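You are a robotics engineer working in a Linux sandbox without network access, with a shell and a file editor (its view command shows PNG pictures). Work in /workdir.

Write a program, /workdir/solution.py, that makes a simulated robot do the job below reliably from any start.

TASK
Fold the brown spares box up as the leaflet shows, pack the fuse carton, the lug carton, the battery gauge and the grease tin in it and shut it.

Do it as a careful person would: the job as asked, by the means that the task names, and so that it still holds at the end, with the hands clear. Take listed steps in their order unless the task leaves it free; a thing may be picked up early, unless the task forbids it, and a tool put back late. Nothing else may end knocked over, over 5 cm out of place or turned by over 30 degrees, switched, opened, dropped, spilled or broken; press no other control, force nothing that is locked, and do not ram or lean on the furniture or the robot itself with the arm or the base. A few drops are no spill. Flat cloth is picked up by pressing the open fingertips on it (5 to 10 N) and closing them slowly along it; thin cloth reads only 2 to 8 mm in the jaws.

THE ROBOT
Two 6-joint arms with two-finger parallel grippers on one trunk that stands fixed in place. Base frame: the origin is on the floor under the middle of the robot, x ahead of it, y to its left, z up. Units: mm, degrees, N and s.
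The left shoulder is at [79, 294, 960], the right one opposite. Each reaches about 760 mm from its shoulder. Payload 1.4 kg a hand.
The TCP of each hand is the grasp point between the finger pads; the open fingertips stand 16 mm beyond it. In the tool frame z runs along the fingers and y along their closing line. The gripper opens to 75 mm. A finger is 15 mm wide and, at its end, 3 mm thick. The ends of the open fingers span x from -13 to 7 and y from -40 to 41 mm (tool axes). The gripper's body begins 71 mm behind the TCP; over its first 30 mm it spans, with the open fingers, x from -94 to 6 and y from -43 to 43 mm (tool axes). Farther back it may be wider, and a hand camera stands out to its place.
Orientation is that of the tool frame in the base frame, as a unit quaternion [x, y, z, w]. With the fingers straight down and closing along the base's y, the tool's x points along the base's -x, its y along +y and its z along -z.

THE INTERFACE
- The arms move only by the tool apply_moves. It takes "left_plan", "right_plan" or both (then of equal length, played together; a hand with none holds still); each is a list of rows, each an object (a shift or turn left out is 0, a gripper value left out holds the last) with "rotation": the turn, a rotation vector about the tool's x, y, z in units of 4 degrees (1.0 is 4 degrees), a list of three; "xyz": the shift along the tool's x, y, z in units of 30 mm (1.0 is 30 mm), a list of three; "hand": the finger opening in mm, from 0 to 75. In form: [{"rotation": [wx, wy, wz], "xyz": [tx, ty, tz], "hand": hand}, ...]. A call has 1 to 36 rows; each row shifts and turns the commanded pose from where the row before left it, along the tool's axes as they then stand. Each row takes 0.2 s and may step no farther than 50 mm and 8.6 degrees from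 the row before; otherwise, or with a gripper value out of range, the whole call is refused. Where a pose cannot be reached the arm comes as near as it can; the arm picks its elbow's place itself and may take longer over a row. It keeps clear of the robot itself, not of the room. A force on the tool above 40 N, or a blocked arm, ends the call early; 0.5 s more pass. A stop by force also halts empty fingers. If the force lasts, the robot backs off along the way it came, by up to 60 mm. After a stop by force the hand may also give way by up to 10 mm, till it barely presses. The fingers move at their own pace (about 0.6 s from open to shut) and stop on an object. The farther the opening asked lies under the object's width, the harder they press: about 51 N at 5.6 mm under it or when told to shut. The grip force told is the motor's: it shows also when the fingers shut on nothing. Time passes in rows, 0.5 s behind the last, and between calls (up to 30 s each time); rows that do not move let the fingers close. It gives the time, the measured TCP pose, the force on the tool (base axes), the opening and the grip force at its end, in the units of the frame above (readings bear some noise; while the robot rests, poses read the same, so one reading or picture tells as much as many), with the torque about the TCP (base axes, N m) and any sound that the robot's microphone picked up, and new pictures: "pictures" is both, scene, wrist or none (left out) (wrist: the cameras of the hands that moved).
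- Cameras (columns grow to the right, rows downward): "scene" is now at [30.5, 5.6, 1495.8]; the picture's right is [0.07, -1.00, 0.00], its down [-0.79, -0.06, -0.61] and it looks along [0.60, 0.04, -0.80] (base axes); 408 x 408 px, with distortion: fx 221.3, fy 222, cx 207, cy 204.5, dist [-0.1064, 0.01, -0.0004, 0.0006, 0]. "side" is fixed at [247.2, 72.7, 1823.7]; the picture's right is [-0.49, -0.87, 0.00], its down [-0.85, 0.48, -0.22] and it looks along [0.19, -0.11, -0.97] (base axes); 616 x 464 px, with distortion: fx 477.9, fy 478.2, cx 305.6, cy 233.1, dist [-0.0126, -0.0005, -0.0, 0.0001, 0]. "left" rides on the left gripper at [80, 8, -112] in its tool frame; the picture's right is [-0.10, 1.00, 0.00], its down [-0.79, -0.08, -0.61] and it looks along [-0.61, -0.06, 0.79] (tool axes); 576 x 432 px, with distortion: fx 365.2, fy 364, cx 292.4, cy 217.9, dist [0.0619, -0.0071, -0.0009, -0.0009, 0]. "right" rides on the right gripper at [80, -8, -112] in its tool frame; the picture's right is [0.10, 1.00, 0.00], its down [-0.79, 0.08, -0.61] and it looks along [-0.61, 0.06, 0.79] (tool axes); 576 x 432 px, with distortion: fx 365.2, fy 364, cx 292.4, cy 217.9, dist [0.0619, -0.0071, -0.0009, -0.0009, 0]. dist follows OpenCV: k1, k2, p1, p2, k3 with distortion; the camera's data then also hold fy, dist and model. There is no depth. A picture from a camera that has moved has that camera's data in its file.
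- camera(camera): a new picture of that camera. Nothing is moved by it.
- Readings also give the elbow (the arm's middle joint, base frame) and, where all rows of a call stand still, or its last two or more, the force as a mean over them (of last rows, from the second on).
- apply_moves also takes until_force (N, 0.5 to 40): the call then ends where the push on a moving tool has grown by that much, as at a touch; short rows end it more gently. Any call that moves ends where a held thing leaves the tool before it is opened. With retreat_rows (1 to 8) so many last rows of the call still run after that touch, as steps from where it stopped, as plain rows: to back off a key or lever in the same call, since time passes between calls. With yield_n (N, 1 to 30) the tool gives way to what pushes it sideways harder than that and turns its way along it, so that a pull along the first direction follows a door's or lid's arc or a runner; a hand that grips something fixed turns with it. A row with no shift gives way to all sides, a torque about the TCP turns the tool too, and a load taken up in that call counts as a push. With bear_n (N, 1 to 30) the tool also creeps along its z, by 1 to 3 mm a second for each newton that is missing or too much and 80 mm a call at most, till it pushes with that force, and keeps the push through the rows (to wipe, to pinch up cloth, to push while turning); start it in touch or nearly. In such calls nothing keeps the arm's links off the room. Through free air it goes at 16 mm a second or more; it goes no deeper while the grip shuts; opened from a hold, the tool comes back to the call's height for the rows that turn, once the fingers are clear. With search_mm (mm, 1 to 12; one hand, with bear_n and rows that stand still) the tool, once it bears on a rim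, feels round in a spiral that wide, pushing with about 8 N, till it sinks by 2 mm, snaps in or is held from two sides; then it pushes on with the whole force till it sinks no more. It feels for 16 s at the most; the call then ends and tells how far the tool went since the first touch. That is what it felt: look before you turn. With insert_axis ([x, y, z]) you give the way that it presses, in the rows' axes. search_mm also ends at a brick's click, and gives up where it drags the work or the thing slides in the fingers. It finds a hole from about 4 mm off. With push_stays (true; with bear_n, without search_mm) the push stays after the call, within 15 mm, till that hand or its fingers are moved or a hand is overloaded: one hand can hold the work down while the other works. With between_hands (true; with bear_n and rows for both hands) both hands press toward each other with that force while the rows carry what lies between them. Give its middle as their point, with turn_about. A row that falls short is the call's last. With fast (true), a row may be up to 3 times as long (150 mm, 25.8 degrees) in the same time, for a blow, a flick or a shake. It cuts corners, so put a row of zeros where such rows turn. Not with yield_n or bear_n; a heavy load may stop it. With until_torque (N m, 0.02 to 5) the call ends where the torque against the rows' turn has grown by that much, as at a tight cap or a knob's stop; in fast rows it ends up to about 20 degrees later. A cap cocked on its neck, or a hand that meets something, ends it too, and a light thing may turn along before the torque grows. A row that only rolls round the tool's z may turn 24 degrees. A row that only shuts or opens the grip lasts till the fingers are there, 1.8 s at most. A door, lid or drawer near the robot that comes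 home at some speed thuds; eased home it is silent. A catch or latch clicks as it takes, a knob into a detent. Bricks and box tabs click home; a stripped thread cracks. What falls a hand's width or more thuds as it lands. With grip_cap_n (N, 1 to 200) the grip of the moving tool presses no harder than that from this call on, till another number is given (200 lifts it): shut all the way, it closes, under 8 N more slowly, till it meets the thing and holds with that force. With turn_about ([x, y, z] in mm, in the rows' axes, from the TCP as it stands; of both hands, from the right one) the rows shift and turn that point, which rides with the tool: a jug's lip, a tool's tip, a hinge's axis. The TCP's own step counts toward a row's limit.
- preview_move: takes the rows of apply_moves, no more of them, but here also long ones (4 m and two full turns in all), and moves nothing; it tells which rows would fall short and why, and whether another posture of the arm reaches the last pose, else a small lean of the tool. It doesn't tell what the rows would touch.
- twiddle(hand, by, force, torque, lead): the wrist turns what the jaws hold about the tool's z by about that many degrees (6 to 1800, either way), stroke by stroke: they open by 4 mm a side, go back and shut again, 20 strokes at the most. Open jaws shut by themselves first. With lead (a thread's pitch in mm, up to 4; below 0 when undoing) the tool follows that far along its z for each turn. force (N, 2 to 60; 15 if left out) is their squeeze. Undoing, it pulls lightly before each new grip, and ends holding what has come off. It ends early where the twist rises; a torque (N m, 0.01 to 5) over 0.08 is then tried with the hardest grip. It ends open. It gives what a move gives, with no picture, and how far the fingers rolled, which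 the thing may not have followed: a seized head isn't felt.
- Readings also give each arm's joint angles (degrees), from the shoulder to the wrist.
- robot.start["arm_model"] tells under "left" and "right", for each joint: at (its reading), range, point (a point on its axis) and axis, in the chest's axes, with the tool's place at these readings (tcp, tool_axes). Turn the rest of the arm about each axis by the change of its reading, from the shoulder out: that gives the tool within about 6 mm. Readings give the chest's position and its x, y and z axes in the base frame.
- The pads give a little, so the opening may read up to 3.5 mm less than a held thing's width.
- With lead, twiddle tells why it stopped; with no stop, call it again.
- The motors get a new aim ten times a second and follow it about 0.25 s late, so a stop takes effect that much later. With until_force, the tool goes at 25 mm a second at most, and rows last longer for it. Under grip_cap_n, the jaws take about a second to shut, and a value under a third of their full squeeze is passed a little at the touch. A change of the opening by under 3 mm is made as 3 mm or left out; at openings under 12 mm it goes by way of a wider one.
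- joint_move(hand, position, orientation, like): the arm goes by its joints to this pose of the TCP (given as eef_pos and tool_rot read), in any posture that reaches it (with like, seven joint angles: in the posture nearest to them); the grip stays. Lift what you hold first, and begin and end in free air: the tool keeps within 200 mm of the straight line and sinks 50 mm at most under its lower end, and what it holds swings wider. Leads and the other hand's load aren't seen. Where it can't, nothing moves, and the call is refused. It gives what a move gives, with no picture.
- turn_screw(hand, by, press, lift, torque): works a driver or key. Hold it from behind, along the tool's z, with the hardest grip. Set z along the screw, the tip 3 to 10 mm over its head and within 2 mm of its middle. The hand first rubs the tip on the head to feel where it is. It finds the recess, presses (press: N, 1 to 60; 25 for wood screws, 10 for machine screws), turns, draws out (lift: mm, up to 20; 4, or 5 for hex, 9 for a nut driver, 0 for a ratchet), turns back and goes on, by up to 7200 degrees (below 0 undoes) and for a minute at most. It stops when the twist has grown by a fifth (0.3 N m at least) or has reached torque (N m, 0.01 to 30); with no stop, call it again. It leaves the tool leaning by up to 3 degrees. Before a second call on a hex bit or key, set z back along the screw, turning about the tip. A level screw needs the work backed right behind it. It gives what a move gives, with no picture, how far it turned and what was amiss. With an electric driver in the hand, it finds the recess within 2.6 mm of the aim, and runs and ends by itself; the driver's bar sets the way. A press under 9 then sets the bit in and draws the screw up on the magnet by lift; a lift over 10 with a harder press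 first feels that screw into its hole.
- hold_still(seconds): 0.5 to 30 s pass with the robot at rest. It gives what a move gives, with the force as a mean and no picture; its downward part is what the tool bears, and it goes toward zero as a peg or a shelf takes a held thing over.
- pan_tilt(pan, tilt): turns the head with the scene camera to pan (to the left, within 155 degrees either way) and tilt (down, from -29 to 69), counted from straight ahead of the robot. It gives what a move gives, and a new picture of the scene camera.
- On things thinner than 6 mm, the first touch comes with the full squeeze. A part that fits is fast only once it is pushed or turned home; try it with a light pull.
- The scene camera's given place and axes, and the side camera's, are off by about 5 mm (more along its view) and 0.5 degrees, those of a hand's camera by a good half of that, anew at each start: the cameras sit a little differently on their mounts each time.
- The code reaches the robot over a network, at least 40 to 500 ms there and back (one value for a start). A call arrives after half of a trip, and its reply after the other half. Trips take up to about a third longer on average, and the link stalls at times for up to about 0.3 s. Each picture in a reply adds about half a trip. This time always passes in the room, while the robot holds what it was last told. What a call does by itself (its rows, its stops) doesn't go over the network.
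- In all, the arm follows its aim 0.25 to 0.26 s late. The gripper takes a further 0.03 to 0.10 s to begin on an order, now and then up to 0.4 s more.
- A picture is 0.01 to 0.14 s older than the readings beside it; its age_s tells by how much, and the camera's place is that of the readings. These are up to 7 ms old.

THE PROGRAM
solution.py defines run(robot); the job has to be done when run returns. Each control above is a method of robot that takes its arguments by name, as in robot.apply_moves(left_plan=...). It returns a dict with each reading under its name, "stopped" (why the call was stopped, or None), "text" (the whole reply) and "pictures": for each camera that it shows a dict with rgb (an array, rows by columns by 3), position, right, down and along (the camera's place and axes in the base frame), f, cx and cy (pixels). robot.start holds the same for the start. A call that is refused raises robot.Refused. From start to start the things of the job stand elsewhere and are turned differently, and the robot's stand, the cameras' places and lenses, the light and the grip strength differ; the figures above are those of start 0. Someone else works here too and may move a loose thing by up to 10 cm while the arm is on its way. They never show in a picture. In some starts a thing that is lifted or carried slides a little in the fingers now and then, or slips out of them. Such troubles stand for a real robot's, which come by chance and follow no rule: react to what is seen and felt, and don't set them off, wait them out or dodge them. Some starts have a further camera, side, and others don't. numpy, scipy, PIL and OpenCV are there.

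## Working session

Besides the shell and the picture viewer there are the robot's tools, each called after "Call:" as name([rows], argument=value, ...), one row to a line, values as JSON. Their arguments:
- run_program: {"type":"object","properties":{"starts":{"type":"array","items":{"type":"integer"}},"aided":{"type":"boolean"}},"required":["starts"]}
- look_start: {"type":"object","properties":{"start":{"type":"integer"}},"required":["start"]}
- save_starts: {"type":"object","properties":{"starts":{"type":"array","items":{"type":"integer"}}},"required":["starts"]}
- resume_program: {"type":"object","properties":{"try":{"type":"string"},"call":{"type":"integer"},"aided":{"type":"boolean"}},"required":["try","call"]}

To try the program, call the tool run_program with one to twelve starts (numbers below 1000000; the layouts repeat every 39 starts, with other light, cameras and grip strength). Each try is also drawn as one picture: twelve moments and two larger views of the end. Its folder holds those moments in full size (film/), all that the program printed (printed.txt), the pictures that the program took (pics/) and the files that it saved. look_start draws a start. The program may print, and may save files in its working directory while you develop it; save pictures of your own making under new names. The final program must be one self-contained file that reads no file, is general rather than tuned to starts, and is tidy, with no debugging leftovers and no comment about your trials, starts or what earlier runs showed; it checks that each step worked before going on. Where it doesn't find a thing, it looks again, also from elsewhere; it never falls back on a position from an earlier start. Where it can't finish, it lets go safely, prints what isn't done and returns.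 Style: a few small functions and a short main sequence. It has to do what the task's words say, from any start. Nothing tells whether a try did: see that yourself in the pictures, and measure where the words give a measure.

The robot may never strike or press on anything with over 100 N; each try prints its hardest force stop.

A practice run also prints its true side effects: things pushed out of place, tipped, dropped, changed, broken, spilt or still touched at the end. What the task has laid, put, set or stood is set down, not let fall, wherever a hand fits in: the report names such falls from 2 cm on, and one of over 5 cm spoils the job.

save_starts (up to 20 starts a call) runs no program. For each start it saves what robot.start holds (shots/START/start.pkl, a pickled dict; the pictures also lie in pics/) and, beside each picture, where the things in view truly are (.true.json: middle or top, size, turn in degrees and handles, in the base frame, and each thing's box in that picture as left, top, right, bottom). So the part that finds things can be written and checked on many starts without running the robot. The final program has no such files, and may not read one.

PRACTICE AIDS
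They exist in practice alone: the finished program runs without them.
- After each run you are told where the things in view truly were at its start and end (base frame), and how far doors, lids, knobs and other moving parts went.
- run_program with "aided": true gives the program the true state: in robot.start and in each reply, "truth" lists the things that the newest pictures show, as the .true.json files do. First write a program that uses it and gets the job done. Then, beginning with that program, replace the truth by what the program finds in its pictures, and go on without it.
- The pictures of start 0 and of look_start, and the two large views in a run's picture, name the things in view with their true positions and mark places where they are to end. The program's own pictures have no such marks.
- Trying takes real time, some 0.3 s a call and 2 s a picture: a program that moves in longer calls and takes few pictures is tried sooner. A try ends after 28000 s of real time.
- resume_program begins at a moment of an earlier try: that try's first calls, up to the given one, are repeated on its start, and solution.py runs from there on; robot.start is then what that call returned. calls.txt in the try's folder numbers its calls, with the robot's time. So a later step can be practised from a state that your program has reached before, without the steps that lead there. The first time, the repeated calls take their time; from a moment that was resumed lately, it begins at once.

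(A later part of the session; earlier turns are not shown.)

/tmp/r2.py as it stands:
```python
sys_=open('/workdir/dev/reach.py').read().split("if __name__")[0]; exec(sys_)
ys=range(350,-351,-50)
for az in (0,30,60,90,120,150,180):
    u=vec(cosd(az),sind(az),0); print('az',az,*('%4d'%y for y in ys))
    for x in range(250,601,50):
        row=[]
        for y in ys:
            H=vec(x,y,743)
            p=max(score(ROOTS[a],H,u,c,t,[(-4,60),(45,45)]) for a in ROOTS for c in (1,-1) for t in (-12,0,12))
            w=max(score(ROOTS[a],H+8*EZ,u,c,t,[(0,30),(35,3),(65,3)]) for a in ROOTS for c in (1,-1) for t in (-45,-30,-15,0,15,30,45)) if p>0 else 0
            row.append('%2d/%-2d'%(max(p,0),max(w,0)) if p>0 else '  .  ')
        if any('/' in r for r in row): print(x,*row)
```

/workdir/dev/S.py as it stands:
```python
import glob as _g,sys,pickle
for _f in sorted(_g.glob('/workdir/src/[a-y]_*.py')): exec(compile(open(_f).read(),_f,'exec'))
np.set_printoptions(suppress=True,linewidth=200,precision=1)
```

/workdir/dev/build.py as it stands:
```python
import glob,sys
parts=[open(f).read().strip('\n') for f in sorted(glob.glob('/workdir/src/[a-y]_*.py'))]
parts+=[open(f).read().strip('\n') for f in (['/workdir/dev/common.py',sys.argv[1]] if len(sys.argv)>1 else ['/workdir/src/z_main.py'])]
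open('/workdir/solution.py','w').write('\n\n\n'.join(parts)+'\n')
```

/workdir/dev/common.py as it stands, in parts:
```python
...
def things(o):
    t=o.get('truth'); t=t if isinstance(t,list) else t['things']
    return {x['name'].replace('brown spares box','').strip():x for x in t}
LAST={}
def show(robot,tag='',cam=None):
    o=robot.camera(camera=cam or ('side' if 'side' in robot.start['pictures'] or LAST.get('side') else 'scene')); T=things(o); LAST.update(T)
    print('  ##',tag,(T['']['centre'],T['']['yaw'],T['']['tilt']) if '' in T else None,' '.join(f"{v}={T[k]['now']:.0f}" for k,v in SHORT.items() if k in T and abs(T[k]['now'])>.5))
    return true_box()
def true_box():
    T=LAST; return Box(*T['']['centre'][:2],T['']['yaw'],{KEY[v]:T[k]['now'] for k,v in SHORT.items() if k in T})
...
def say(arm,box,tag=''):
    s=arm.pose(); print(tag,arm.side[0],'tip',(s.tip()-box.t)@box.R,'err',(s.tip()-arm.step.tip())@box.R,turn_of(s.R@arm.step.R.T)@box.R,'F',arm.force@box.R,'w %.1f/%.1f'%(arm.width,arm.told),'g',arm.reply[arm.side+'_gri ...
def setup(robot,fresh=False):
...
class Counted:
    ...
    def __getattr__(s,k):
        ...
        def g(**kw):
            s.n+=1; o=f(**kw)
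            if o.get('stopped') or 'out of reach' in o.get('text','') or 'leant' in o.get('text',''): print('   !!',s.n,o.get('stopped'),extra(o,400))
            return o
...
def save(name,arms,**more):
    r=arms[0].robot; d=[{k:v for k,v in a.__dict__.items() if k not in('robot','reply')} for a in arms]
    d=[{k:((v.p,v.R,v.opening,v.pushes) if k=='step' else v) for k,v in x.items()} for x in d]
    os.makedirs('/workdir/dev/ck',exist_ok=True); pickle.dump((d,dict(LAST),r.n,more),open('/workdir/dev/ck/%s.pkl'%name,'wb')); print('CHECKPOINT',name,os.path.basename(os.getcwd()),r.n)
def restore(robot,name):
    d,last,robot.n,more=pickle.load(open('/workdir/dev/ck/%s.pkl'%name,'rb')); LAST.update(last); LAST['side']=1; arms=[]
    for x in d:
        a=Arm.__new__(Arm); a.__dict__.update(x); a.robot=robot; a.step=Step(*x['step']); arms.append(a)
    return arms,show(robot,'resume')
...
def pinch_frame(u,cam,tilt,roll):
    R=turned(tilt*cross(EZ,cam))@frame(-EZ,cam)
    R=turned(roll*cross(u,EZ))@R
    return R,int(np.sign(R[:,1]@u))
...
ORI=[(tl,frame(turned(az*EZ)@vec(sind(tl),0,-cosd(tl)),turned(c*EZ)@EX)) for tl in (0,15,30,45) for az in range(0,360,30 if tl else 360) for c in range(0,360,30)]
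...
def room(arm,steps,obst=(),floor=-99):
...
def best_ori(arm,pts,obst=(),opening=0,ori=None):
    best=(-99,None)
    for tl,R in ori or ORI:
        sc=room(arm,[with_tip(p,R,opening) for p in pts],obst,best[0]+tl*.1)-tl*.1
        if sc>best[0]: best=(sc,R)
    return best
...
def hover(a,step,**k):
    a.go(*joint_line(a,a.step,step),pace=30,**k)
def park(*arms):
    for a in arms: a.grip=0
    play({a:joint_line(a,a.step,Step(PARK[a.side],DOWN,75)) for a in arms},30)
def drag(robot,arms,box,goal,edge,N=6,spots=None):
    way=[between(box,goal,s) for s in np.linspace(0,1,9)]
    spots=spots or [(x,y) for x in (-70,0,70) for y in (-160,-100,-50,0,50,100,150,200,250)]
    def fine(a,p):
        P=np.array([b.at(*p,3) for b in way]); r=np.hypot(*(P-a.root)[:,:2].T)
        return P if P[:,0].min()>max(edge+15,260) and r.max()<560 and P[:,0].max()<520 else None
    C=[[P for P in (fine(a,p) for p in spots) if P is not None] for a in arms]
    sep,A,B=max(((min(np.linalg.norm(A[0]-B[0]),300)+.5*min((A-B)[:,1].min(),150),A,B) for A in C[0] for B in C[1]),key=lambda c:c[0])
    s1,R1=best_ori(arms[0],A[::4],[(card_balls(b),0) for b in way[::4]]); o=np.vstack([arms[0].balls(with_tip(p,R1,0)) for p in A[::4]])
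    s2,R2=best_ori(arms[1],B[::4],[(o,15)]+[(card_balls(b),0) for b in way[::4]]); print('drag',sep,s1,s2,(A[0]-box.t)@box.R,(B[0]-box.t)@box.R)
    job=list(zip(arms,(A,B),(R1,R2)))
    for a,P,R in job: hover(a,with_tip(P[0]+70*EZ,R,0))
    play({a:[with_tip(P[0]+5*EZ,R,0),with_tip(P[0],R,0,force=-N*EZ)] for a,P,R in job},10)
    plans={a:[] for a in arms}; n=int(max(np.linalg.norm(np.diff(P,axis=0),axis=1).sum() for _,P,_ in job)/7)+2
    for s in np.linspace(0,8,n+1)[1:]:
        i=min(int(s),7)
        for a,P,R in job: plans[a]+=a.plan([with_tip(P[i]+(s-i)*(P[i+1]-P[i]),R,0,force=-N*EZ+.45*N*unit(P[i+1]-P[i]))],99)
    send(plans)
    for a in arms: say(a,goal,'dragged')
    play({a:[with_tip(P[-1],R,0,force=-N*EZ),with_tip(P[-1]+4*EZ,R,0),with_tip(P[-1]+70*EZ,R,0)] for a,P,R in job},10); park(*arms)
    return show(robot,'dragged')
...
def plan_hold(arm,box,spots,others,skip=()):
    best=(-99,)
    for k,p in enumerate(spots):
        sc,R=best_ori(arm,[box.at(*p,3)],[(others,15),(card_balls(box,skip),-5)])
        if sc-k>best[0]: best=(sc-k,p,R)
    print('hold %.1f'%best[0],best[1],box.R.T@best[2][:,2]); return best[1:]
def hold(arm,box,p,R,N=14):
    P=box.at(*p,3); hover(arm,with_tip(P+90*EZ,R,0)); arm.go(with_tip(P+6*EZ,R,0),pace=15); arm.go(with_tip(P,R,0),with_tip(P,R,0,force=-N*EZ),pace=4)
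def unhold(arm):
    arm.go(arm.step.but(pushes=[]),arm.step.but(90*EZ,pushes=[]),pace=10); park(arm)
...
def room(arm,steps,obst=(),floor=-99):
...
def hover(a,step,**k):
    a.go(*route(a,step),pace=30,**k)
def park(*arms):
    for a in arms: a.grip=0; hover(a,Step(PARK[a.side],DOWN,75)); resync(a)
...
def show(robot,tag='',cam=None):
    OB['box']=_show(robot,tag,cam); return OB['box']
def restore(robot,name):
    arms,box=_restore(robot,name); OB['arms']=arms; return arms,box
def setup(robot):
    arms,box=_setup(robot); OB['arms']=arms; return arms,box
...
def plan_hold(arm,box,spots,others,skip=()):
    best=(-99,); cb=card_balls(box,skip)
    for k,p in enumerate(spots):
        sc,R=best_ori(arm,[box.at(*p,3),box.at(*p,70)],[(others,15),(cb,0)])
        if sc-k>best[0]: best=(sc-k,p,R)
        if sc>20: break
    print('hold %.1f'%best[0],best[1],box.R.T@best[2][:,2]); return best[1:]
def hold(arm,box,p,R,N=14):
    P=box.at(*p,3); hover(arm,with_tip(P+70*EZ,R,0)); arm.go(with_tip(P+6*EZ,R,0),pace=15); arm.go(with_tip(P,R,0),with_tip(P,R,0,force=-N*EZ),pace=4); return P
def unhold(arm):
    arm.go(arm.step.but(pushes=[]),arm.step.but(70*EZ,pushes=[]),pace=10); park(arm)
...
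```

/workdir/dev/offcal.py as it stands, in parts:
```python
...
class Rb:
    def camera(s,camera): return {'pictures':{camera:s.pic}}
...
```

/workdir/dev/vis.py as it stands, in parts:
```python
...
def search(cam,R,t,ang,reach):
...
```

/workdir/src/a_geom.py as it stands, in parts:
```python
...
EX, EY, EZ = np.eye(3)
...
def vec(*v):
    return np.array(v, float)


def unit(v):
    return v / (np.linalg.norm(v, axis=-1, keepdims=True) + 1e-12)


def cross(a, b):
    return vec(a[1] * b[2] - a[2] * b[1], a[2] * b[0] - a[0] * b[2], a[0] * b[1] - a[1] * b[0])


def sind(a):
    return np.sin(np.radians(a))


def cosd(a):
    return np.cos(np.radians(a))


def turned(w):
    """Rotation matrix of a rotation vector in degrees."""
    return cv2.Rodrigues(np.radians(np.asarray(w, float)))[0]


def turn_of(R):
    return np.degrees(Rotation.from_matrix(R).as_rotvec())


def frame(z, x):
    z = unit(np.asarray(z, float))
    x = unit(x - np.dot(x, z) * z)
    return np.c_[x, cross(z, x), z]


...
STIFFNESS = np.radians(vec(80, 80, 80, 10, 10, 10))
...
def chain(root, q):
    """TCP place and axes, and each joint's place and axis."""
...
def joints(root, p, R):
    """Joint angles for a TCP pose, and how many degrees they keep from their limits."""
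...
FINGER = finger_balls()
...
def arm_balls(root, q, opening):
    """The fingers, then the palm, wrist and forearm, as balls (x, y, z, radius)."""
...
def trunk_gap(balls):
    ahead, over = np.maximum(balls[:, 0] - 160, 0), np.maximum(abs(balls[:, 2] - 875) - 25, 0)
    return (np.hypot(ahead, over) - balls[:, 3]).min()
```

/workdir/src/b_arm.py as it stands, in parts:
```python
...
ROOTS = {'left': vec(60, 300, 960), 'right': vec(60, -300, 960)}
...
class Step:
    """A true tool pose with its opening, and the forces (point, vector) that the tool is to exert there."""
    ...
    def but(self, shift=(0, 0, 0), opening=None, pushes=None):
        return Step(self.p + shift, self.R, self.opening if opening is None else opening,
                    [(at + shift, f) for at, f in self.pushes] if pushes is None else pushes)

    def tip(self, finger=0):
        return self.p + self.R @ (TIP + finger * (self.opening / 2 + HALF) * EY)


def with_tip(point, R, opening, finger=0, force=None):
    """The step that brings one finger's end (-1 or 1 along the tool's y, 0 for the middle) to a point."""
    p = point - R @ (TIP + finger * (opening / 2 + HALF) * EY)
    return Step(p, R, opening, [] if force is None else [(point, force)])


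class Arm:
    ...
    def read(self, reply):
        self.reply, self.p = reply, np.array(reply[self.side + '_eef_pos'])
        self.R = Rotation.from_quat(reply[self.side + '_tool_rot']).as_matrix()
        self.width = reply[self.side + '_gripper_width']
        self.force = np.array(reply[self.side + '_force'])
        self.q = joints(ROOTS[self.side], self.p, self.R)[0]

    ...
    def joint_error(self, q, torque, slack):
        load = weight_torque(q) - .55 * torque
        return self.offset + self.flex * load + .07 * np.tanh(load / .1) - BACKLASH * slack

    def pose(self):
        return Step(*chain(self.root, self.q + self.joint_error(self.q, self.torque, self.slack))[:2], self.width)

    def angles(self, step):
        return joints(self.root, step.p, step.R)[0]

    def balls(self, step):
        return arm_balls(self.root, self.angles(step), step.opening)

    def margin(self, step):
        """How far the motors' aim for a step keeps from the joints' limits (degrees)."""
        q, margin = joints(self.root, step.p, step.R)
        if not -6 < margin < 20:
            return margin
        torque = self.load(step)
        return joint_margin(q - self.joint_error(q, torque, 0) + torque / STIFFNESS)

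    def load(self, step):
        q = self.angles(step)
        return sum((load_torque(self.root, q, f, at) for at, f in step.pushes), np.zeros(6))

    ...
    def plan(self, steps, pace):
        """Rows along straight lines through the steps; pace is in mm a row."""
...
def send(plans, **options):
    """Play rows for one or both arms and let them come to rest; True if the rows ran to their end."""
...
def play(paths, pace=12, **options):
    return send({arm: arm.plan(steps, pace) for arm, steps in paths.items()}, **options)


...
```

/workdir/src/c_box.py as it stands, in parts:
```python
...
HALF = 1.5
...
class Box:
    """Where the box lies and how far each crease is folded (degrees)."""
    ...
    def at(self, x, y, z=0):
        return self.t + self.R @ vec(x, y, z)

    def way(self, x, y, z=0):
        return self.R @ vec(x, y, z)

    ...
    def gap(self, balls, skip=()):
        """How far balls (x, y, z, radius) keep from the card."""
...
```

```bash
cd /workdir; python3 - <<'E'
s=open('dev/common.py').read()
s=s.replace("    play({a:[with_tip(P[0]+5*EZ,R,0),with_tip(P[0],R,0,force=-N*EZ)] for a,P,R in job},10)","    play({a:[with_tip(P[0]+6*EZ,R,0)] for a,P,R in job},15); play({a:[with_tip(P[0],R,0),with_tip(P[0],R,0,force=-N*EZ)] for a,P,R in job},3)")
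s+='''
def both(paths,pace):
    """paths: {arm:[steps]} of equal length, kept in time."""
    plans={a:[] for a in paths}
    for steps in zip(*paths.values()):
        for a,x in zip(paths,steps): plans[a]+=a.plan([x],pace)
        n=max(map(len,plans.values()))
        for r in plans.values(): r+=[dict(xyz=[0,0,0])]*(n-len(r))
    return send(plans)
def side_fold(robot,arms,box,s,T=8,K=.01,lean=9,w=45,top=150):
    name=('side',s)
    def S(box,th,c,tilt,y=0,M=None):
        u=box.way(s,0); R,g=pinch_frame(u,c*cross(EZ,u),tilt,-lean); e=cosd(th)*u+sind(th)*EZ; n=sind(th)*u-cosd(th)*EZ
        ov=np.interp(th,(15,50),(0,11)); C=box.at(s*96.5,y,HALF)+HALF*n+(48*e-ov*unit(EZ+sind(lean)*u) if th<90-lean else (48-ov)*e)
        M=K*min(th,.34*th+12) if M is None else M; r=48 if th<90-lean else 48-ov
        x=with_tip(C+HALF*u+2.5*abs(sind(tilt))*EZ,R,w,g,force=-T*max(cosd(th),0)*e-M/r*1000*n); x.g=g; return x
    best=(-99,)
    for a in arms:
        for c in (1,-1):
            for t in (0,15,-15,30,-30):
                P=[S(box,th,c,t) for th in (0,45,90,top)]; P.append(P[0].but(70*EZ,pushes=[])); sc=room(a,P,[],best[0])-abs(t)*.15
                if sc>best[0]: best=(sc,a,c,t,P)
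    sc,a,c,t,P=best; h=arms[1-arms.index(a)]; print('side',s,sc,a.side,c,t)
    hold(h,box,*plan_hold(h,box,[(-s*30,0),(-s*50,0),(-s*10,0)],np.vstack([a.balls(x) for x in P])),15); box=show(robot,'held'); h0=h.step; u=box.way(s,0)
    s0=S(box,0,c,t).but(pushes=[]); tip=s0.tip(S(box,0,c,t).g); hover(a,s0.but(8*u+60*EZ)); a.go(s0.but(8*u+6*EZ)); x=s0.but(8*u); a.go(x,x.but(pushes=[(tip,-3*EZ)]),pace=3)
    def go(steps,pace): both({a:steps,h:[h0.but(pushes=[(h0.tip(),-15*EZ-.5*x.pushes[0][1]*vec(1,1,0))]) for x in steps]},pace)
    go([s0.but(pushes=[(tip,-2*EZ-T*u)])],3); say(a,box,'edge')
    t0=0
    for t1,d in ((20,2.5),(50,5),(90,8),(120,8),(top,8)):
        go([S(box,th,c,t) for th in np.linspace(t0,t1,int((t1-t0)/d)+1)[1:]],12); t0=t1; say(a,box,'th%d'%t1); show(robot)
    go([S(box,th,c,t,M=K*max(0,th-85)) for th in (135,120,105,90,78)],12); a.go(a.step.but(8*u,pushes=[]),a.step.but(8*u+40*EZ,pushes=[])); park(a); unhold(h)
    return show(robot,'end')
'''
open('dev/common.py','w').write(s)
E
cat > dev/t10.py <<'E'
def trial(robot):
    arms,box=restore(robot,'dragged')
    box=drag(robot,arms,box,Box(405,0,183,box.angles),180); save('flat',arms)
    for s in (1,-1): box=side_fold(robot,arms,box,s)
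    save('sides',arms)
E
cd dev; python3 build.py t10.py
```

```text
(no output)
```

Call:
resume_program(try="023_start1", call=8, aided=true)

```text
start 1: the program ran to its end; ended at 155 s after 58 calls; force stops 0; side effects: none; picture: runs/031_start1/film.png
truly, at the start (base frame, mm): brown spares box middle [319.0, 90.0, 741.0], turned 176.0 degrees; fuse carton middle [310.0, 347.0, 749.0], turned -131.0 degrees; brown spares box inside top [319.0, 88.0, 743.0], turned 176.0 degrees; lug carton middle [359.0, 444.0, 750.0], turned -39.0 degrees; battery gauge middle [385.0, -407.0, 750.0], turned -174.0 degrees; grease tin middle [508.0, -290.0, 749.0], turned -113.0 degrees; brown spares box lid middle [305.0, -106.0, 741.0], turned to 0.0 degrees (shut 90.0, open 0.0); brown spares box lid flap middle [298.0, -196.0, 741.0], turned to 0.0 degrees (shut 90.0, open 0.0); brown spares box left lid wing middle [414.0, -117.0, 741.0], turned to 0.0 degrees (shut 90.0, open 0.0); brown spares box back wall middle [311.0, -10.0, 741.0], turned to -0.0 degrees (shut 90.0, open 0.0); brown spares box right lid wing middle [194.0, -101.0, 741.0], turned to 0.0 degrees (shut 90.0, open 0.0); brown spares box front wall middle [326.0, 191.0, 741.0], turned to -0.0 degrees (shut 90.0, open 0.0); brown spares box wall top middle [328.0, 218.0, 741.0], turned to -0.0 degrees (shut 90.0, open 0.0); brown spares box right front ear middle [206.0, 201.0, 741.0], turned to -0.0 degrees (shut 90.0, open 0.0); brown spares box inner wall middle [330.0, 245.0, 741.0], turned to 0.0 degrees (shut 90.0, open 0.0); brown spares box left back ear middle [432.0, -18.0, 741.0], turned to 0.0 degrees (shut 90.0, open 0.0)
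truly, at the end (base frame, mm): brown spares box middle [378.0, 5.0, 741.0], turned 178.0 degrees; fuse carton middle [310.0, 347.0, 749.0], turned -131.0 degrees; brown spares box inside top [378.0, 4.0, 743.0], turned 178.0 degrees; lug carton middle [359.0, 444.0, 750.0], turned -39.0 degrees; battery gauge middle [385.0, -407.0, 750.0], turned -174.0 degrees; grease tin middle [508.0, -290.0, 749.0], turned -113.0 degrees; brown spares box lid flap middle [369.0, -282.0, 742.0], turned to 0.4 degrees (shut 90.0, open 0.0); brown spares box right lid wing middle [261.0, -190.0, 742.0], turned to 0.3 degrees (shut 90.0, open 0.0); brown spares box lid middle [372.0, -191.0, 742.0], turned to -0.0 degrees (shut 90.0, open 0.0); brown spares box inner wall middle [383.0, 160.0, 742.0], turned to 0.2 degrees (shut 90.0, open 0.0); brown spares box left lid wing middle [482.0, -197.0, 742.0], turned to 0.2 degrees (shut 90.0, open 0.0); brown spares box wall top middle [382.0, 134.0, 742.0], turned to -0.2 degrees (shut 90.0, open 0.0); brown spares box right front ear middle [261.0, 112.0, 742.0], turned to 0.0 degrees (shut 90.0, open 0.0); brown spares box front wall middle [381.0, 106.0, 742.0], turned to 0.0 degrees (shut 90.0, open 0.0); brown spares box right back ear middle [254.0, -91.0, 742.0], turned to 0.1 degrees (shut 90.0, open 0.0); brown spares box back wall middle [375.0, -95.0, 742.0], turned to 0.0 degrees (shut 90.0, open 0.0)
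truly, parts that move: brown spares box lid turns from 90 (shut) to 0 (open) degrees: 0 at the start, 0 to 0.1 on the way, -0 at the end; brown spares box lid flap turns from 90 (shut) to 0 (open) degrees: 0 at the start, 0 to 0.4 on the way, 0.4 at the end; brown spares box left lid wing turns from 90 (shut) to 0 (open) degrees: 0 at the start, 0 to 0.3 on the way, 0.2 at the end; brown spares box back wall turns from 90 (shut) to 0 (open) degrees: -0 at the start, -0 to 0.1 on the way, 0 at the end; brown spares box right lid wing turns from 90 (shut) to 0 (open) degrees: 0 at the start, 0 to 0.3 on the way, 0.3 at the end; brown spares box front wall turns from 90 (shut) to 0 (open) degrees: -0 at the start, -0 to 0.1 on the way, 0 at the end; brown spares box wall top turns from 90 (shut) to 0 (open) degrees: -0 at the start, -0.2 to -0 on the way, -0.2 at the end; brown spares box right front ear turns from 90 (shut) to 0 (open) degrees: -0 at the start, -0 to -0 on the way, 0 at the end
```

```bash
cd /workdir; dev/p 300
```

```text
  ## resume ([352.0, 26.0, 742.0], 136.0, 0) 
drag 375.0 23.5 23.5 [ -70. -160.    3.] [-70. 150.   3.]
dragged l tip [ -70.5 -160.1    3.7] err [-0.5 -0.1  0.7] [-0.1 -0.1 -0.1] F [-4.6  1.2  6.3] w 0.0/0.0 g 40.8 
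dragged r tip [-60.1 149.2   1.1] err [ 9.9 -0.8 -1.9] [ 0.  -2.1  0.9] F [5.3 1.7 5.7] w 0.0/0.0 g 41.8 
  ## dragged ([391.0, 11.0, 742.0], 178.0, 0) 
CHECKPOINT flat 031_start1 18
side 1 25.0 left -1 0
hold 9.3 (-50, 0) [ 0.1 -0.2 -1. ]
  ## held ([391.0, 11.0, 741.0], 178.0, 0) 
   !! 23 None left hand out of reach, approached as far as the arm can: row 26 (row 26: the arm would meet the other arm; short by 3.0 mm and 1.0 degrees)
edge l tip [121.5   1.5   4.6] err [-0.8  1.5  0.9] [-0.1  1.6 -0.7] F [10.6 -3.1  1.1] w 45.7/45.0 g 4.2 
th20 l tip [75.6  6.5 27.6] err [-44.    6.5   8.9] [0.8 9.5 0.3] F [-0.   0.2 -2.9] w 45.1/45.0 g 0.0 
  ##  ([391.0, 11.0, 741.0], 178.0, 0) 
th50 l tip [58.7 11.  41.2] err [-45.9  11.   11. ] [ 1.7 10.   0.1] F [ 0.8 -1.7  0.9] w 45.1/45.0 g 0.1 
  ##  ([391.0, 11.0, 741.0], 178.0, 0) 
   !! 31 None left hand out of reach, approached as far as the arm can: row 2 (row 2: the arm would meet the other arm; short by 7.0 mm and 0.0 degrees)
th90 l tip [51.9 10.9 45.6] err [0. 0. 0.] [0. 0. 0.] F [ 1.1 -1.5  0.5] w 45.1/45.0 g 0.1 left hand out of reach, approached as far as the arm can: row 2 (row 2: the arm would meet the other arm; short by 7.0 mm and 0.0 degrees)
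  ##  ([391.0, 11.0, 741.0], 178.0, 0) 
   !! 33 None left hand out of reach, approached as far as the arm can: row 1 (row 1: the arm would meet the other arm; short by 21.0 mm and 2.0 degrees) | right hand out of reach, approached as far as the arm can: row 1 (row 1: the arm would meet the other arm; short by 44.0 mm and 8.0 degrees)
th120 l tip [51.6 10.7 45.7] err [0. 0. 0.] [0. 0. 0.] F [ 1.4 -2.2  0.8] w 45.1/45.0 g 0.1 left hand out of reach, approached as far as the arm can: row 1 (row 1: the arm would meet the other arm; short by 21.0 mm and 2.0 degrees) | right ha
  ##  ([391.0, 11.0, 741.0], 178.0, 0) 
   !! 35 stopped in row 1 (left hand): the arm was blocked (arm near the other arm); the commanded pose is now the measured one left hand out of reach, approached as far as the arm can: row 1 (row 1: the arm would meet the other arm; short by 11.0 mm and 1.0 degrees) | right hand out of reach, appro
th150 l tip [51.3 11.3 45.9] err [0. 0. 0.] [0. 0. 0.] F [0.1 0.6 0.1] w 45.1/45.0 g 0.1 left hand out of reach, approached as far as the arm can: row 1 (row 1: the arm would meet the other arm; short by 11.0 mm and 1.0 degrees) | right ha
  ##  ([391.0, 11.0, 742.0], 178.0, 0) 
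   !! 37 None left hand out of reach, approached as far as the arm can: row 2 (row 2: the arm would meet the other arm; short by 13.0 mm and 0.0 degrees) | right hand out of reach, approached as far as the arm can: row 2 (row 2: the arm would meet the other arm; short by 11.0 mm and 2.0 degrees)
   !! 38 None left hand out of reach, approached as far as the arm can: row 2 (row 2: the arm would meet the other arm; short by 8.0 mm and 0.0 degrees)
   route left 149 6 need 9
   !! 39 None left hand out of reach, approached as far as the arm can: row 1 (row 1: the arm would meet the other arm; short by 20.0 mm and 3.0 degrees)
   !! 41 None right hand out of reach, approached as far as the arm can: row 7 (row 7: the arm would meet the other arm; short by 27.0 mm and 3.0 degrees)
  ## end ([377.0, 6.0, 741.0], 178.0, 0) 
side -1 -22.91149678682968 right -1 30
hold 22.0 (30, 0) [-0.5 -0.  -0.9]
  ## held ([377.0, 6.0, 741.0], 178.0, 0) 
edge r tip [-121.3    3.     4. ] err [ 1.  3. -1.] [0.1 0.3 0.5] F [-12.7  -2.   -1. ] w 44.9/44.3 g 4.4 
th20 r tip [-54.4   3.6  24.5] err [65.3  3.6  4.6] [  3.2 -12.8   0.8] F [-2.9 -1.5  0.4] w 44.0/44.3 g 0.0 
  ##  ([377.0, 6.0, 741.0], 178.0, 0) 
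th50 r tip [-39.5   9.4  27.5] err [65.1  9.4 -4. ] [  3.9 -13.7   0.4] F [-4.5 -2.  -0.9] w 44.0/44.3 g 0.1 
  ##  ([377.0, 6.0, 741.0], 178.0, 0) 
th90 r tip [17.1 14.5 43.5] err [92.9 14.5 -0. ] [  5.4 -19.3   0.2] F [-0.8 -0.5 -1. ] w 44.0/44.3 g 0.0 
  ##  ([377.0, 6.0, 741.0], 178.0, 0) 
th120 r tip [27.7 23.7 35.2] err [84.8 23.7 -4.1] [  6.4 -18.6  -0.9] F [-9.2 -0.4  4.4] w 43.9/44.3 g 0.0 
  ##  ([378.0, 5.0, 741.0], 178.0, 0) 
th150 r tip [29.6 24.5 32.6] err [72.6 24.5  6.3] [  4.9 -17.7  -2.1] F [-9.7 -0.3 19.2] w 44.2/44.3 g 0.9 
  ##  ([378.0, 5.0, 741.0], 178.0, 0) 
  ## end ([378.0, 5.0, 741.0], 178.0, 0) 
CHECKPOINT sides 031_start1 66
```

```bash
cd /workdir
cat > dev/t9.py <<'E'
def trial(robot):
    arms,box=restore(robot,'flat'); a,h=arms; s=1; u=box.way(s,0)
    R=frame(box.way(.5,.4,-.8),box.way(0,-1,0)); best=best_ori(h,[box.at(-70,0,3)],[(np.array([[*box.at(x,0,z),50] for x in (60,120) for z in (100,150,200,250)]),60)]); print(best[0],box.R.T@best[1][:,2])
    P=hold(h,box,(-70,0),best[1],15); box=show(robot,'held')
    for lean,T,w,up in ((9,6,60,0),(9,8,60,0),(9,8,60,1),(4,8,70,0),(15,8,60,0),(9,4,60,1)):
        R,g=pinch_frame(u,-cross(EZ,u),0,-lean); box=true_box(); r0=box.angles['side',s]
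        if r0>2: break
        s0=with_tip(box.at(146*s,0),R,w,g); tip=s0.tip(g)
        hover(a,s0.but(8*u+50*EZ)); a.go(s0.but(8*u+5*EZ)); y=s0.but(8*u); a.go(y,y.but(pushes=[(tip,-3*EZ)]),pace=3)
        a.go(s0.but(pushes=[(tip,-2*EZ-T*u)]),pace=3); out=[]
        for z in (0,1.5,3,5,7,10,13,16):
            if z: a.go(s0.but(z*EZ-(48-np.sqrt(48**2-z*z))*u,pushes=[(tip,up*z*.12*EZ-T*u)]),pace=4)
            LAST.update(things(robot.camera(camera='left'))); LAST.update(things(robot.camera(camera='side'))); p=(a.pose().tip(g)-box.t)@box.R; A=true_box().angles
            out.append('%d:(%.1f %.1f) %.1f'%(z,p[0],p[2],A['side',s]))
            if p[0]<132: break
        print(lean,T,w,up,*out); a.go(a.pose().but(5*EZ+10*u),s0.but(8*u+50*EZ))
E
cd dev; python3 build.py t9.py
```

```text
(no output)
```

Call:
resume_program(try="031_start1", call=18, aided=true)

```text
start 1: the program ran to its end; ended at 100 s after 33 calls; force stops 0; side effects: spares back is still touched; picture: runs/032_start1/film.png
truly, at the start (base frame, mm): brown spares box middle [319.0, 90.0, 741.0], turned 176.0 degrees; fuse carton middle [310.0, 347.0, 749.0], turned -131.0 degrees; brown spares box inside top [319.0, 88.0, 743.0], turned 176.0 degrees; lug carton middle [359.0, 444.0, 750.0], turned -39.0 degrees; battery gauge middle [385.0, -407.0, 750.0], turned -174.0 degrees; grease tin middle [508.0, -290.0, 749.0], turned -113.0 degrees; brown spares box lid middle [305.0, -106.0, 741.0], turned to 0.0 degrees (shut 90.0, open 0.0); brown spares box lid flap middle [298.0, -196.0, 741.0], turned to 0.0 degrees (shut 90.0, open 0.0); brown spares box left lid wing middle [414.0, -117.0, 741.0], turned to 0.0 degrees (shut 90.0, open 0.0); brown spares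 box back wall middle [311.0, -10.0, 741.0], turned to -0.0 degrees (shut 90.0, open 0.0); brown spares box right lid wing middle [194.0, -101.0, 741.0], turned to 0.0 degrees (shut 90.0, open 0.0); brown spares box front wall middle [326.0, 191.0, 741.0], turned to -0.0 degrees (shut 90.0, open 0.0); brown spares box wall top middle [328.0, 218.0, 741.0], turned to -0.0 degrees (shut 90.0, open 0.0); brown spares box right front ear middle [206.0, 201.0, 741.0], turned to -0.0 degrees (shut 90.0, open 0.0); brown spares box inner wall middle [330.0, 245.0, 741.0], turned to 0.0 degrees (shut 90.0, open 0.0); brown spares box left back ear middle [432.0, -18.0, 741.0], turned to 0.0 degrees (shut 90.0, open 0.0)
truly, at the end (base frame, mm): brown spares box middle [399.0, 15.0, 742.0], turned 177.0 degrees; fuse carton middle [310.0, 347.0, 749.0], turned -131.0 degrees; brown spares box inside top [399.0, 14.0, 743.0], turned 177.0 degrees; lug carton middle [359.0, 444.0, 750.0], turned -39.0 degrees; battery gauge middle [385.0, -407.0, 750.0], turned -174.0 degrees; grease tin middle [508.0, -290.0, 749.0], turned -113.0 degrees; brown spares box left side middle [519.0, 10.0, 741.0], turned to 0.1 degrees (shut 90.0, open 0.0); brown spares box right side middle [278.0, 21.0, 742.0], turned to -0.1 degrees (shut 90.0, open 0.0); brown spares box left back ear middle [515.0, -90.0, 742.0], turned to 0.9 degrees (shut 90.0, open 0.0); brown spares box right back ear middle [274.0, -79.0, 742.0], turned to 0.9 degrees (shut 90.0, open 0.0); brown spares box back wall middle [394.0, -85.0, 741.0], turned to -0.1 degrees (shut 90.0, open 0.0); brown spares box left front ear middle [524.0, 112.0, 742.0], turned to -0.0 degrees (shut 90.0, open 0.0); brown spares box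 right front ear middle [283.0, 123.0, 742.0], turned to -0.0 degrees (shut 90.0, open 0.0); brown spares box front wall middle [403.0, 116.0, 742.0], turned to 0.0 degrees (shut 90.0, open 0.0); brown spares box wall top middle [405.0, 143.0, 742.0], turned to -0.2 degrees (shut 90.0, open 0.0); brown spares box inner wall middle [406.0, 170.0, 742.0], turned to 0.2 degrees (shut 90.0, open 0.0)
truly, parts that move: brown spares box lid turns from 90 (shut) to 0 (open) degrees: 0 at the start, 0 to 0.5 on the way, 0.5 at the end; brown spares box lid flap turns from 90 (shut) to 0 (open) degrees: 0 at the start, 0 to 0.4 on the way, 0.4 at the end; brown spares box left lid wing turns from 90 (shut) to 0 (open) degrees: 0 at the start, 0 to 0.3 on the way, 0.3 at the end; brown spares box back wall turns from 90 (shut) to 0 (open) degrees: -0 at the start, -0.1 to 4.7 on the way, -0.1 at the end; brown spares box right lid wing turns from 90 (shut) to 0 (open) degrees: 0 at the start, 0 to 0.3 on the way, 0.3 at the end; brown spares box front wall turns from 90 (shut) to 0 (open) degrees: -0 at the start, -0 to -0 on the way, 0 at the end; brown spares box wall top turns from 90 (shut) to 0 (open) degrees: -0 at the start, -0.2 to -0 on the way, -0.2 at the end; brown spares box right front ear turns from 90 (shut) to 0 (open) degrees: -0 at the start, -0 to -0 on the way, -0 at the end
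```

```bash
cd /workdir; dev/p 300
```

```text
  ## resume ([391.0, 11.0, 742.0], 178.0, 0) 
-2.307611844708049 [ 0.  -0.7 -0.7]
  ## held ([396.0, 14.0, 742.0], 179.0, 0) 
9 6 60 0 0:(144.7 1.4) 1.7 1:(143.9 3.2) 3.8 3:(143.9 3.4) 3.8 5:(143.7 4.0) 4.0 7:(143.4 5.2) 4.9 10:(143.1 8.0) 6.0 13:(142.5 11.0) 7.9 16:(142.5 12.9) 8.6
```

```bash
cd /workdir; cat > dev/t11.py <<'E'
def trial(robot):
    arms,box=setup(robot); a,h=arms; rng=np.random.default_rng(1); log=[]
    def rand(arm,lo,hi,w):
        while 1:
            z=turned(rng.uniform(0,360)*EZ)@vec(rng.uniform(0,.9),0,-1); R=frame(z,turned(rng.uniform(0,360)*EZ)@EX); p=rng.uniform(lo,hi)
            q,m=joints(ROOTS[arm.side],p,R)
            if m>12: return p,R,q
    def rows(arm,P):
        out=[]; p0,R0=arm.sent
        for p,R in P:
            out.append(dict(xyz=(R0.T@(p-p0)/30).tolist(),rotation=(turn_of(R0.T@R)/4).tolist())); p0,R0=p,R
        return out
    n=0
    for rep in range(10):
        while 1:
            p,R,q=rand(h,(330,-40,800),(450,20,830),0); B=arm_balls(ROOTS['right'],q,0)
            if trunk_gap(B)>50: break
        park(a); hover(h,Step(p,R,0)); B=arm_balls(ROOTS['right'],joints(ROOTS['right'],*h.sent)[0],0)
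        for k in range(14):
            for it in range(300):
                p1,R1,q1=rand(a,(200,-60,780),(480,160,840),75) if k<10 else rand(a,(150,100,730),(260,300,800),75)
                q0=joints(ROOTS['left'],*a.sent)[0]; Q=[q0+(q1-q0)*s for s in np.r_[np.linspace(0,.6,7)[1:],np.linspace(.6,1,30)[1:]]]
                G=[(gap(b,B),trunk_gap(b)) for b in (arm_balls(ROOTS['left'],x,75) for x in Q)]; G=np.array(G)
                if G[:8].min()>45 and G[:,int(k>=10)].min()<-10 and G[:,int(k<10)].min()>50: break
            else: continue
            o=robot.preview_move(left_plan=rows(a,[chain(ROOTS['left'],x)[:2] for x in Q]))
            if n<2: print(o['text'][:600])
            n+=1; log.append((o['text'],Q,joints(ROOTS['right'],*h.sent)[0],G,k))
    pickle.dump(log,open('/workdir/dev/prev.pkl','wb'))
E
cd dev; sed -i "s/or 'out of reach' in o.get('text','') or/or (k!='preview_move' and 'out of reach' in o.get('text','')) or/" common.py; python3 build.py t11.py
```

```text
(no output)
```

Call:
run_program(starts=[1], aided=true)

```text
start 1: the program ran to its end; ended at 93 s after 164 calls; force stops 0; side effects: none; picture: runs/033_start1/film.png
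truly, at the start (base frame, mm): brown spares box middle [319.0, 90.0, 741.0], turned 176.0 degrees; fuse carton middle [310.0, 347.0, 749.0], turned -131.0 degrees; brown spares box inside top [319.0, 88.0, 743.0], turned 176.0 degrees; lug carton middle [359.0, 444.0, 750.0], turned -39.0 degrees; battery gauge middle [385.0, -407.0, 750.0], turned -174.0 degrees; grease tin middle [508.0, -290.0, 749.0], turned -113.0 degrees; brown spares box lid middle [305.0, -106.0, 741.0], turned to 0.0 degrees (shut 90.0, open 0.0); brown spares box lid flap middle [298.0, -196.0, 741.0], turned to 0.0 degrees (shut 90.0, open 0.0); brown spares box left lid wing middle [414.0, -117.0, 741.0], turned to 0.0 degrees (shut 90.0, open 0.0); brown spares box back wall middle [311.0, -10.0, 741.0], turned to -0.0 degrees (shut 90.0, open 0.0); brown spares box right lid wing middle [194.0, -101.0, 741.0], turned to 0.0 degrees (shut 90.0, open 0.0); brown spares box front wall middle [326.0, 191.0, 741.0], turned to -0.0 degrees (shut 90.0, open 0.0); brown spares box wall top middle [328.0, 218.0, 741.0], turned to -0.0 degrees (shut 90.0, open 0.0); brown spares box right front ear middle [206.0, 201.0, 741.0], turned to -0.0 degrees (shut 90.0, open 0.0); brown spares box inner wall middle [330.0, 245.0, 741.0], turned to 0.0 degrees (shut 90.0, open 0.0); brown spares box left back ear middle [432.0, -18.0, 741.0], turned to 0.0 degrees (shut 90.0, open 0.0)
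truly, at the end (base frame, mm): brown spares box middle [319.0, 90.0, 741.0], turned 176.0 degrees; fuse carton middle [310.0, 347.0, 749.0], turned -131.0 degrees; brown spares box inside top [319.0, 88.0, 743.0], turned 176.0 degrees; lug carton middle [359.0, 444.0, 750.0], turned -39.0 degrees; battery gauge middle [385.0, -407.0, 750.0], turned -174.0 degrees; grease tin middle [508.0, -290.0, 749.0], turned -113.0 degrees; brown spares box left back ear middle [432.0, -18.0, 741.0], turned to 0.0 degrees (shut 90.0, open 0.0); brown spares box left side middle [439.0, 81.0, 741.0], turned to 0.0 degrees (shut 90.0, open 0.0); brown spares box back wall middle [311.0, -10.0, 741.0], turned to -0.0 degrees (shut 90.0, open 0.0); brown spares box left lid wing middle [414.0, -117.0, 741.0], turned to 0.0 degrees (shut 90.0, open 0.0); brown spares box lid middle [305.0, -106.0, 741.0], turned to 0.0 degrees (shut 90.0, open 0.0); brown spares box left front ear middle [446.0, 184.0, 741.0], turned to -0.0 degrees (shut 90.0, open 0.0); brown spares box front wall middle [326.0, 191.0, 741.0], turned to -0.0 degrees (shut 90.0, open 0.0); brown spares box right back ear middle [191.0, -1.0, 741.0], turned to 0.0 degrees (shut 90.0, open 0.0); brown spares box wall top middle [328.0, 218.0, 741.0], turned to -0.0 degrees (shut 90.0, open 0.0); brown spares box lid flap middle [298.0, -196.0, 741.0], turned to 0.0 degrees (shut 90.0, open 0.0)
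truly, parts that move: brown spares box lid turns from 90 (shut) to 0 (open) degrees: 0 at the start, 0 to 0 on the way, 0 at the end; brown spares box lid flap turns from 90 (shut) to 0 (open) degrees: 0 at the start, 0 to 0 on the way, 0 at the end; brown spares box left lid wing turns from 90 (shut) to 0 (open) degrees: 0 at the start, 0 to 0 on the way, 0 at the end; brown spares box back wall turns from 90 (shut) to 0 (open) degrees: -0 at the start, -0 to -0 on the way, -0 at the end; brown spares box right lid wing turns from 90 (shut) to 0 (open) degrees: 0 at the start, 0 to 0 on the way, 0 at the end; brown spares box front wall turns from 90 (shut) to 0 (open) degrees: -0 at the start, -0 to -0 on the way, -0 at the end; brown spares box wall top turns from 90 (shut) to 0 (open) degrees: -0 at the start, -0 to -0 on the way, -0 at the end; brown spares box right front ear turns from 90 (shut) to 0 (open) degrees: -0 at the start, -0 to -0 on the way, -0 at the end
```

```bash
cd /workdir; dev/p 700 | head -20
```

```text
  ## start ([319.0, 90.0, 741.0], 176.0, 0) 
every row is in reach
left hand would fall short: row 27, 28, 29, 30, 31, 32, 33, 34, 35 (row 27: the arm would meet the other arm; short by 5.0 mm and 1.0 degrees; another posture of the arm reaches the last pose)
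```

```bash
cd /workdir; cat > dev/prev.py <<'E'
exec(open('/workdir/dev/S.py').read()); import re
log=pickle.load(open('/workdir/dev/prev.pkl','rb')); nf=2*len(FINGER)
def part(i): return 'F' if i<nf else 'P' if i<nf+12 else 'W' if i<nf+15 else 'C' if i<nf+19 else 'X' if i<nf+20 else 'A%d'%(i-nf-20)
out={'other arm':[],"robot's body":[]}
for t,Q,qh,G,k in log:
    m=re.search(r'\(row (\d+): (.*?);',t); B=arm_balls(ROOTS['right'],qh,0)
    if not m: print('free',G.min(0),end='; '); continue
    i=int(m[1])-1; A=arm_balls(ROOTS['left'],Q[i],75)
    if 'other arm' in m[2]:
        D=np.linalg.norm(A[:,None,:3]-B[None,:,:3],axis=2)-A[:,None,3]-B[None,:,3]; a,b=np.unravel_index(D.argmin(),D.shape); out['other arm'].append((round(G[i,0]),part(a)+part(b)))
    elif 'body' in m[2]:
        j=np.argmin([trunk_gap(x[None]) for x in A]); out["robot's body"].append((round(G[i,1]),part(j),*A[j,:3].round().astype(int).tolist()))
    else: print(m[2])
for k,v in out.items(): print('\n',k,*[' '.join(map(str,x))+',' for x in sorted(v)])
E
python3 dev/prev.py
```

```text
free [-11.6 129.5]; free [126.  -12.2]; free [-19.  160.9]; free [ 97.6 -16.4]; free [-15.9 160.6]; free [-24.3  87.3]; free [-26.5  50.7]; free [ 91.9 -22. ]; free [ 61.4 -22. ]; free [ 69.  -16.4]; free [ 91.9 -22. ]; free [ 68.3 -21.3]; free [112.6 -22. ]; free [ 53.2 -22. ]; free [164.1 -22. ]; free [114.8 -22. ]; free [-14.3 148.9]; free [ 58.9 -22. ]; free [ 61.8 -22. ]; free [ 50.3 -22. ]; free [185.8 -10.5]; 
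 other arm -35 WC, -25 CP, -25 CX, -24 WC, -20 PP, -20 PP, -19 CX, -18 CW, -17 A2C, -17 A6A4, -17 PP, -16 PC, -15 A6A4, -15 FP, -15 FP, -15 XP, -14 CC, -14 CC, -14 FP, -14 PP, -14 PP, -14 PP, -13 FF, -12 CW, -11 FP, -11 PP, -10 FP, -9 CW, -8 CA2, -8 FP, -8 PP, -7 XX, -6 CC, -5 CA2, -5 FP, -5 PA2, -5 PP, -4 A1A2, -4 FP, -4 PP, -4 XA2, -3 A6A4, -3 CA2, -3 FF, -3 FP, -3 FP, -3 XA1, -3 XA2, -2 A0A2, -2 FP, -2 XA2, -2 XA2, -1 FP, -1 FP, 0 CC, 1 A1A2, 2 A0A2, 2 A1A2, 2 CP, 2 FP, 2 FP, 2 FX, 2 PA2, 2 PA2, 4 A2A2, 4 CA2, 6 A0A2, 6 PP, 7 A1A2, 7 A5A2, 7 PA2, 8 A1A2, 9 A2A2, 9 FX, 9 PP, 10 A1A2, 10 A2A2, 10 A2A2, 10 PP, 11 A1A2, 11 XP, 13 A2A2, 13 A2A2, 14 A0A2, 15 A2A2, 15 A2A2, 15 XA2, 16 A1A2, 16 PP, 17 A2A2, 17 A2A2, 18 A4A2, 19 A0A2, 20 A2A2,

 robot's body -22 C 147 205 889, -22 C 149 109 895, -22 C 159 219 892, -16 C 166 192 861, -14 C 168 362 875, -10 C 172 267 873, -9 C 173 138 863, -8 C 171 240 909, -8 C 174 285 852, -8 F 156 146 891, -5 C 177 282 867, -2 F 164 162 894, -2 F 165 177 880, 1 C 173 85 919, 2 F 174 212 857, 2 F 174 234 873, 5 F 171 107 874, 6 F 178 203 860, 9 F 176 144 866, 10 F 177 208 836, 10 F 180 246 845, 11 C 193 348 872, 12 P 187 175 851, 13 F 180 191 849, 13 F 183 280 849,
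```

```bash
cd /workdir
python3 - <<'E'
s=open('src/b_arm.py').read()
s=s.replace('''    def margin(self, step):''','''    def aimed_balls(self, step):
        """Where the robot believes that it is sending the arm."""
        q, torque = self.angles(step), self.load(step)
        return arm_balls(ROOTS[self.side], q - self.joint_error(q, torque, 0) + torque / STIFFNESS, step.opening)

    def margin(self, step):''')
open('src/b_arm.py','w').write(s)
s=open('dev/common.py').read()
a=s.index("    best=(-99,)\n    for a in arms:\n        for c in (1,-1):\n            for t in (0,15,-15,30,-30):\n                P=[S(box,th,c,t)")
b=s.index("    s0=S(box,0,c,t).but(pushes=[])")
s=s[:a]+'''    opts=[]
    for a in arms:
        y=30*np.sign(box.way(0,1)[1])*(1 if a.side=='left' else -1)
        for c in (1,-1):
            for t in (0,15,-15,30,-30):
                P=[S(box,th,c,t,y) for th in (0,45,90,120,top)]; P.append(P[0].but(70*EZ,pushes=[])); opts.append((room(a,P)-abs(t)*.15,a,c,t,P,y))
    best=(-99,)
    for sc,a,c,t,P,y in sorted(opts,key=lambda o:-o[0])[:4]:
        if sc<best[0]: break
        h=arms[1-arms.index(a)]; s2,p,R=plan_hold2(h,box,[(-s*30,-y),(-s*45,-y*1.5)],a,P,-15*EZ+5*box.way(s,0))
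        if min(sc,s2)>best[0]: best=(min(sc,s2),sc,s2,a,h,c,t,y,p,R)
    a,h,c,t,y,p,R=best[3:]; print('side',s,vec(*best[1:3]),a.side,c,t,p,box.R.T@R[:,2]); S0=S; S=lambda b,th,c,t,M=None:S0(b,th,c,t,y,M)
    hold(h,box,p,R,15); box=show(robot,'held'); h0=h.step; u=box.way(s,0)
'''+s[b:]
s+='''
def plan_hold2(h,box,spots,a,P,F):
    true=np.vstack([a.balls(x) for x in P]); aimed=np.vstack([a.aimed_balls(x) for x in P]); best=(-99,)
    for k,p in enumerate(spots):
        for tl,R in ORI:
            x=with_tip(box.at(*p,3),R,0,force=F); cost=tl*.1+k*2; sc=room(h,[x,x.but(70*EZ,pushes=[])],[],best[0]+cost)
            if sc-cost>best[0]:
                B=h.balls(x); A=h.aimed_balls(x); sc=min(sc,gap(B,true)-10,gap(A,aimed)-12,gap(B,aimed)+5,box.gap(B,['base'])*2,trunk_gap(A)-10)
                if sc-cost>best[0]: best=(sc-cost,p,R)
    return best
'''
s=s.replace("t0=t1; say(a,box,'th%d'%t1); show(robot)\n    go([S(box,th,c,t,M","t0=t1; say(a,box,'th%d'%t1); show(robot)\n        if (a.step.tip()-a.pose().tip())@u>22: print('SLIP'); break\n    go([S(box,th,c,t,M")
s=s.replace("for t1,d in ((20,2.5),(50,5)","for t1,d in ((8,2),(20,2.4),(50,5)")
s=s.replace("for th in (135,120,105,90,78)],12); a.go(a.step","for th in (135,120,105,90,78)],12) if t1==top else 0; a.go(a.step")
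open('dev/common.py','w').write(s)
E
cat > dev/t10.py <<'E'
def trial(robot):
    arms,box=restore(robot,'flat')
    for s in (1,-1): box=side_fold(robot,arms,box,s)
    save('sides',arms)
E
cd dev; python3 build.py t10.py
```

```text
(no output)
```

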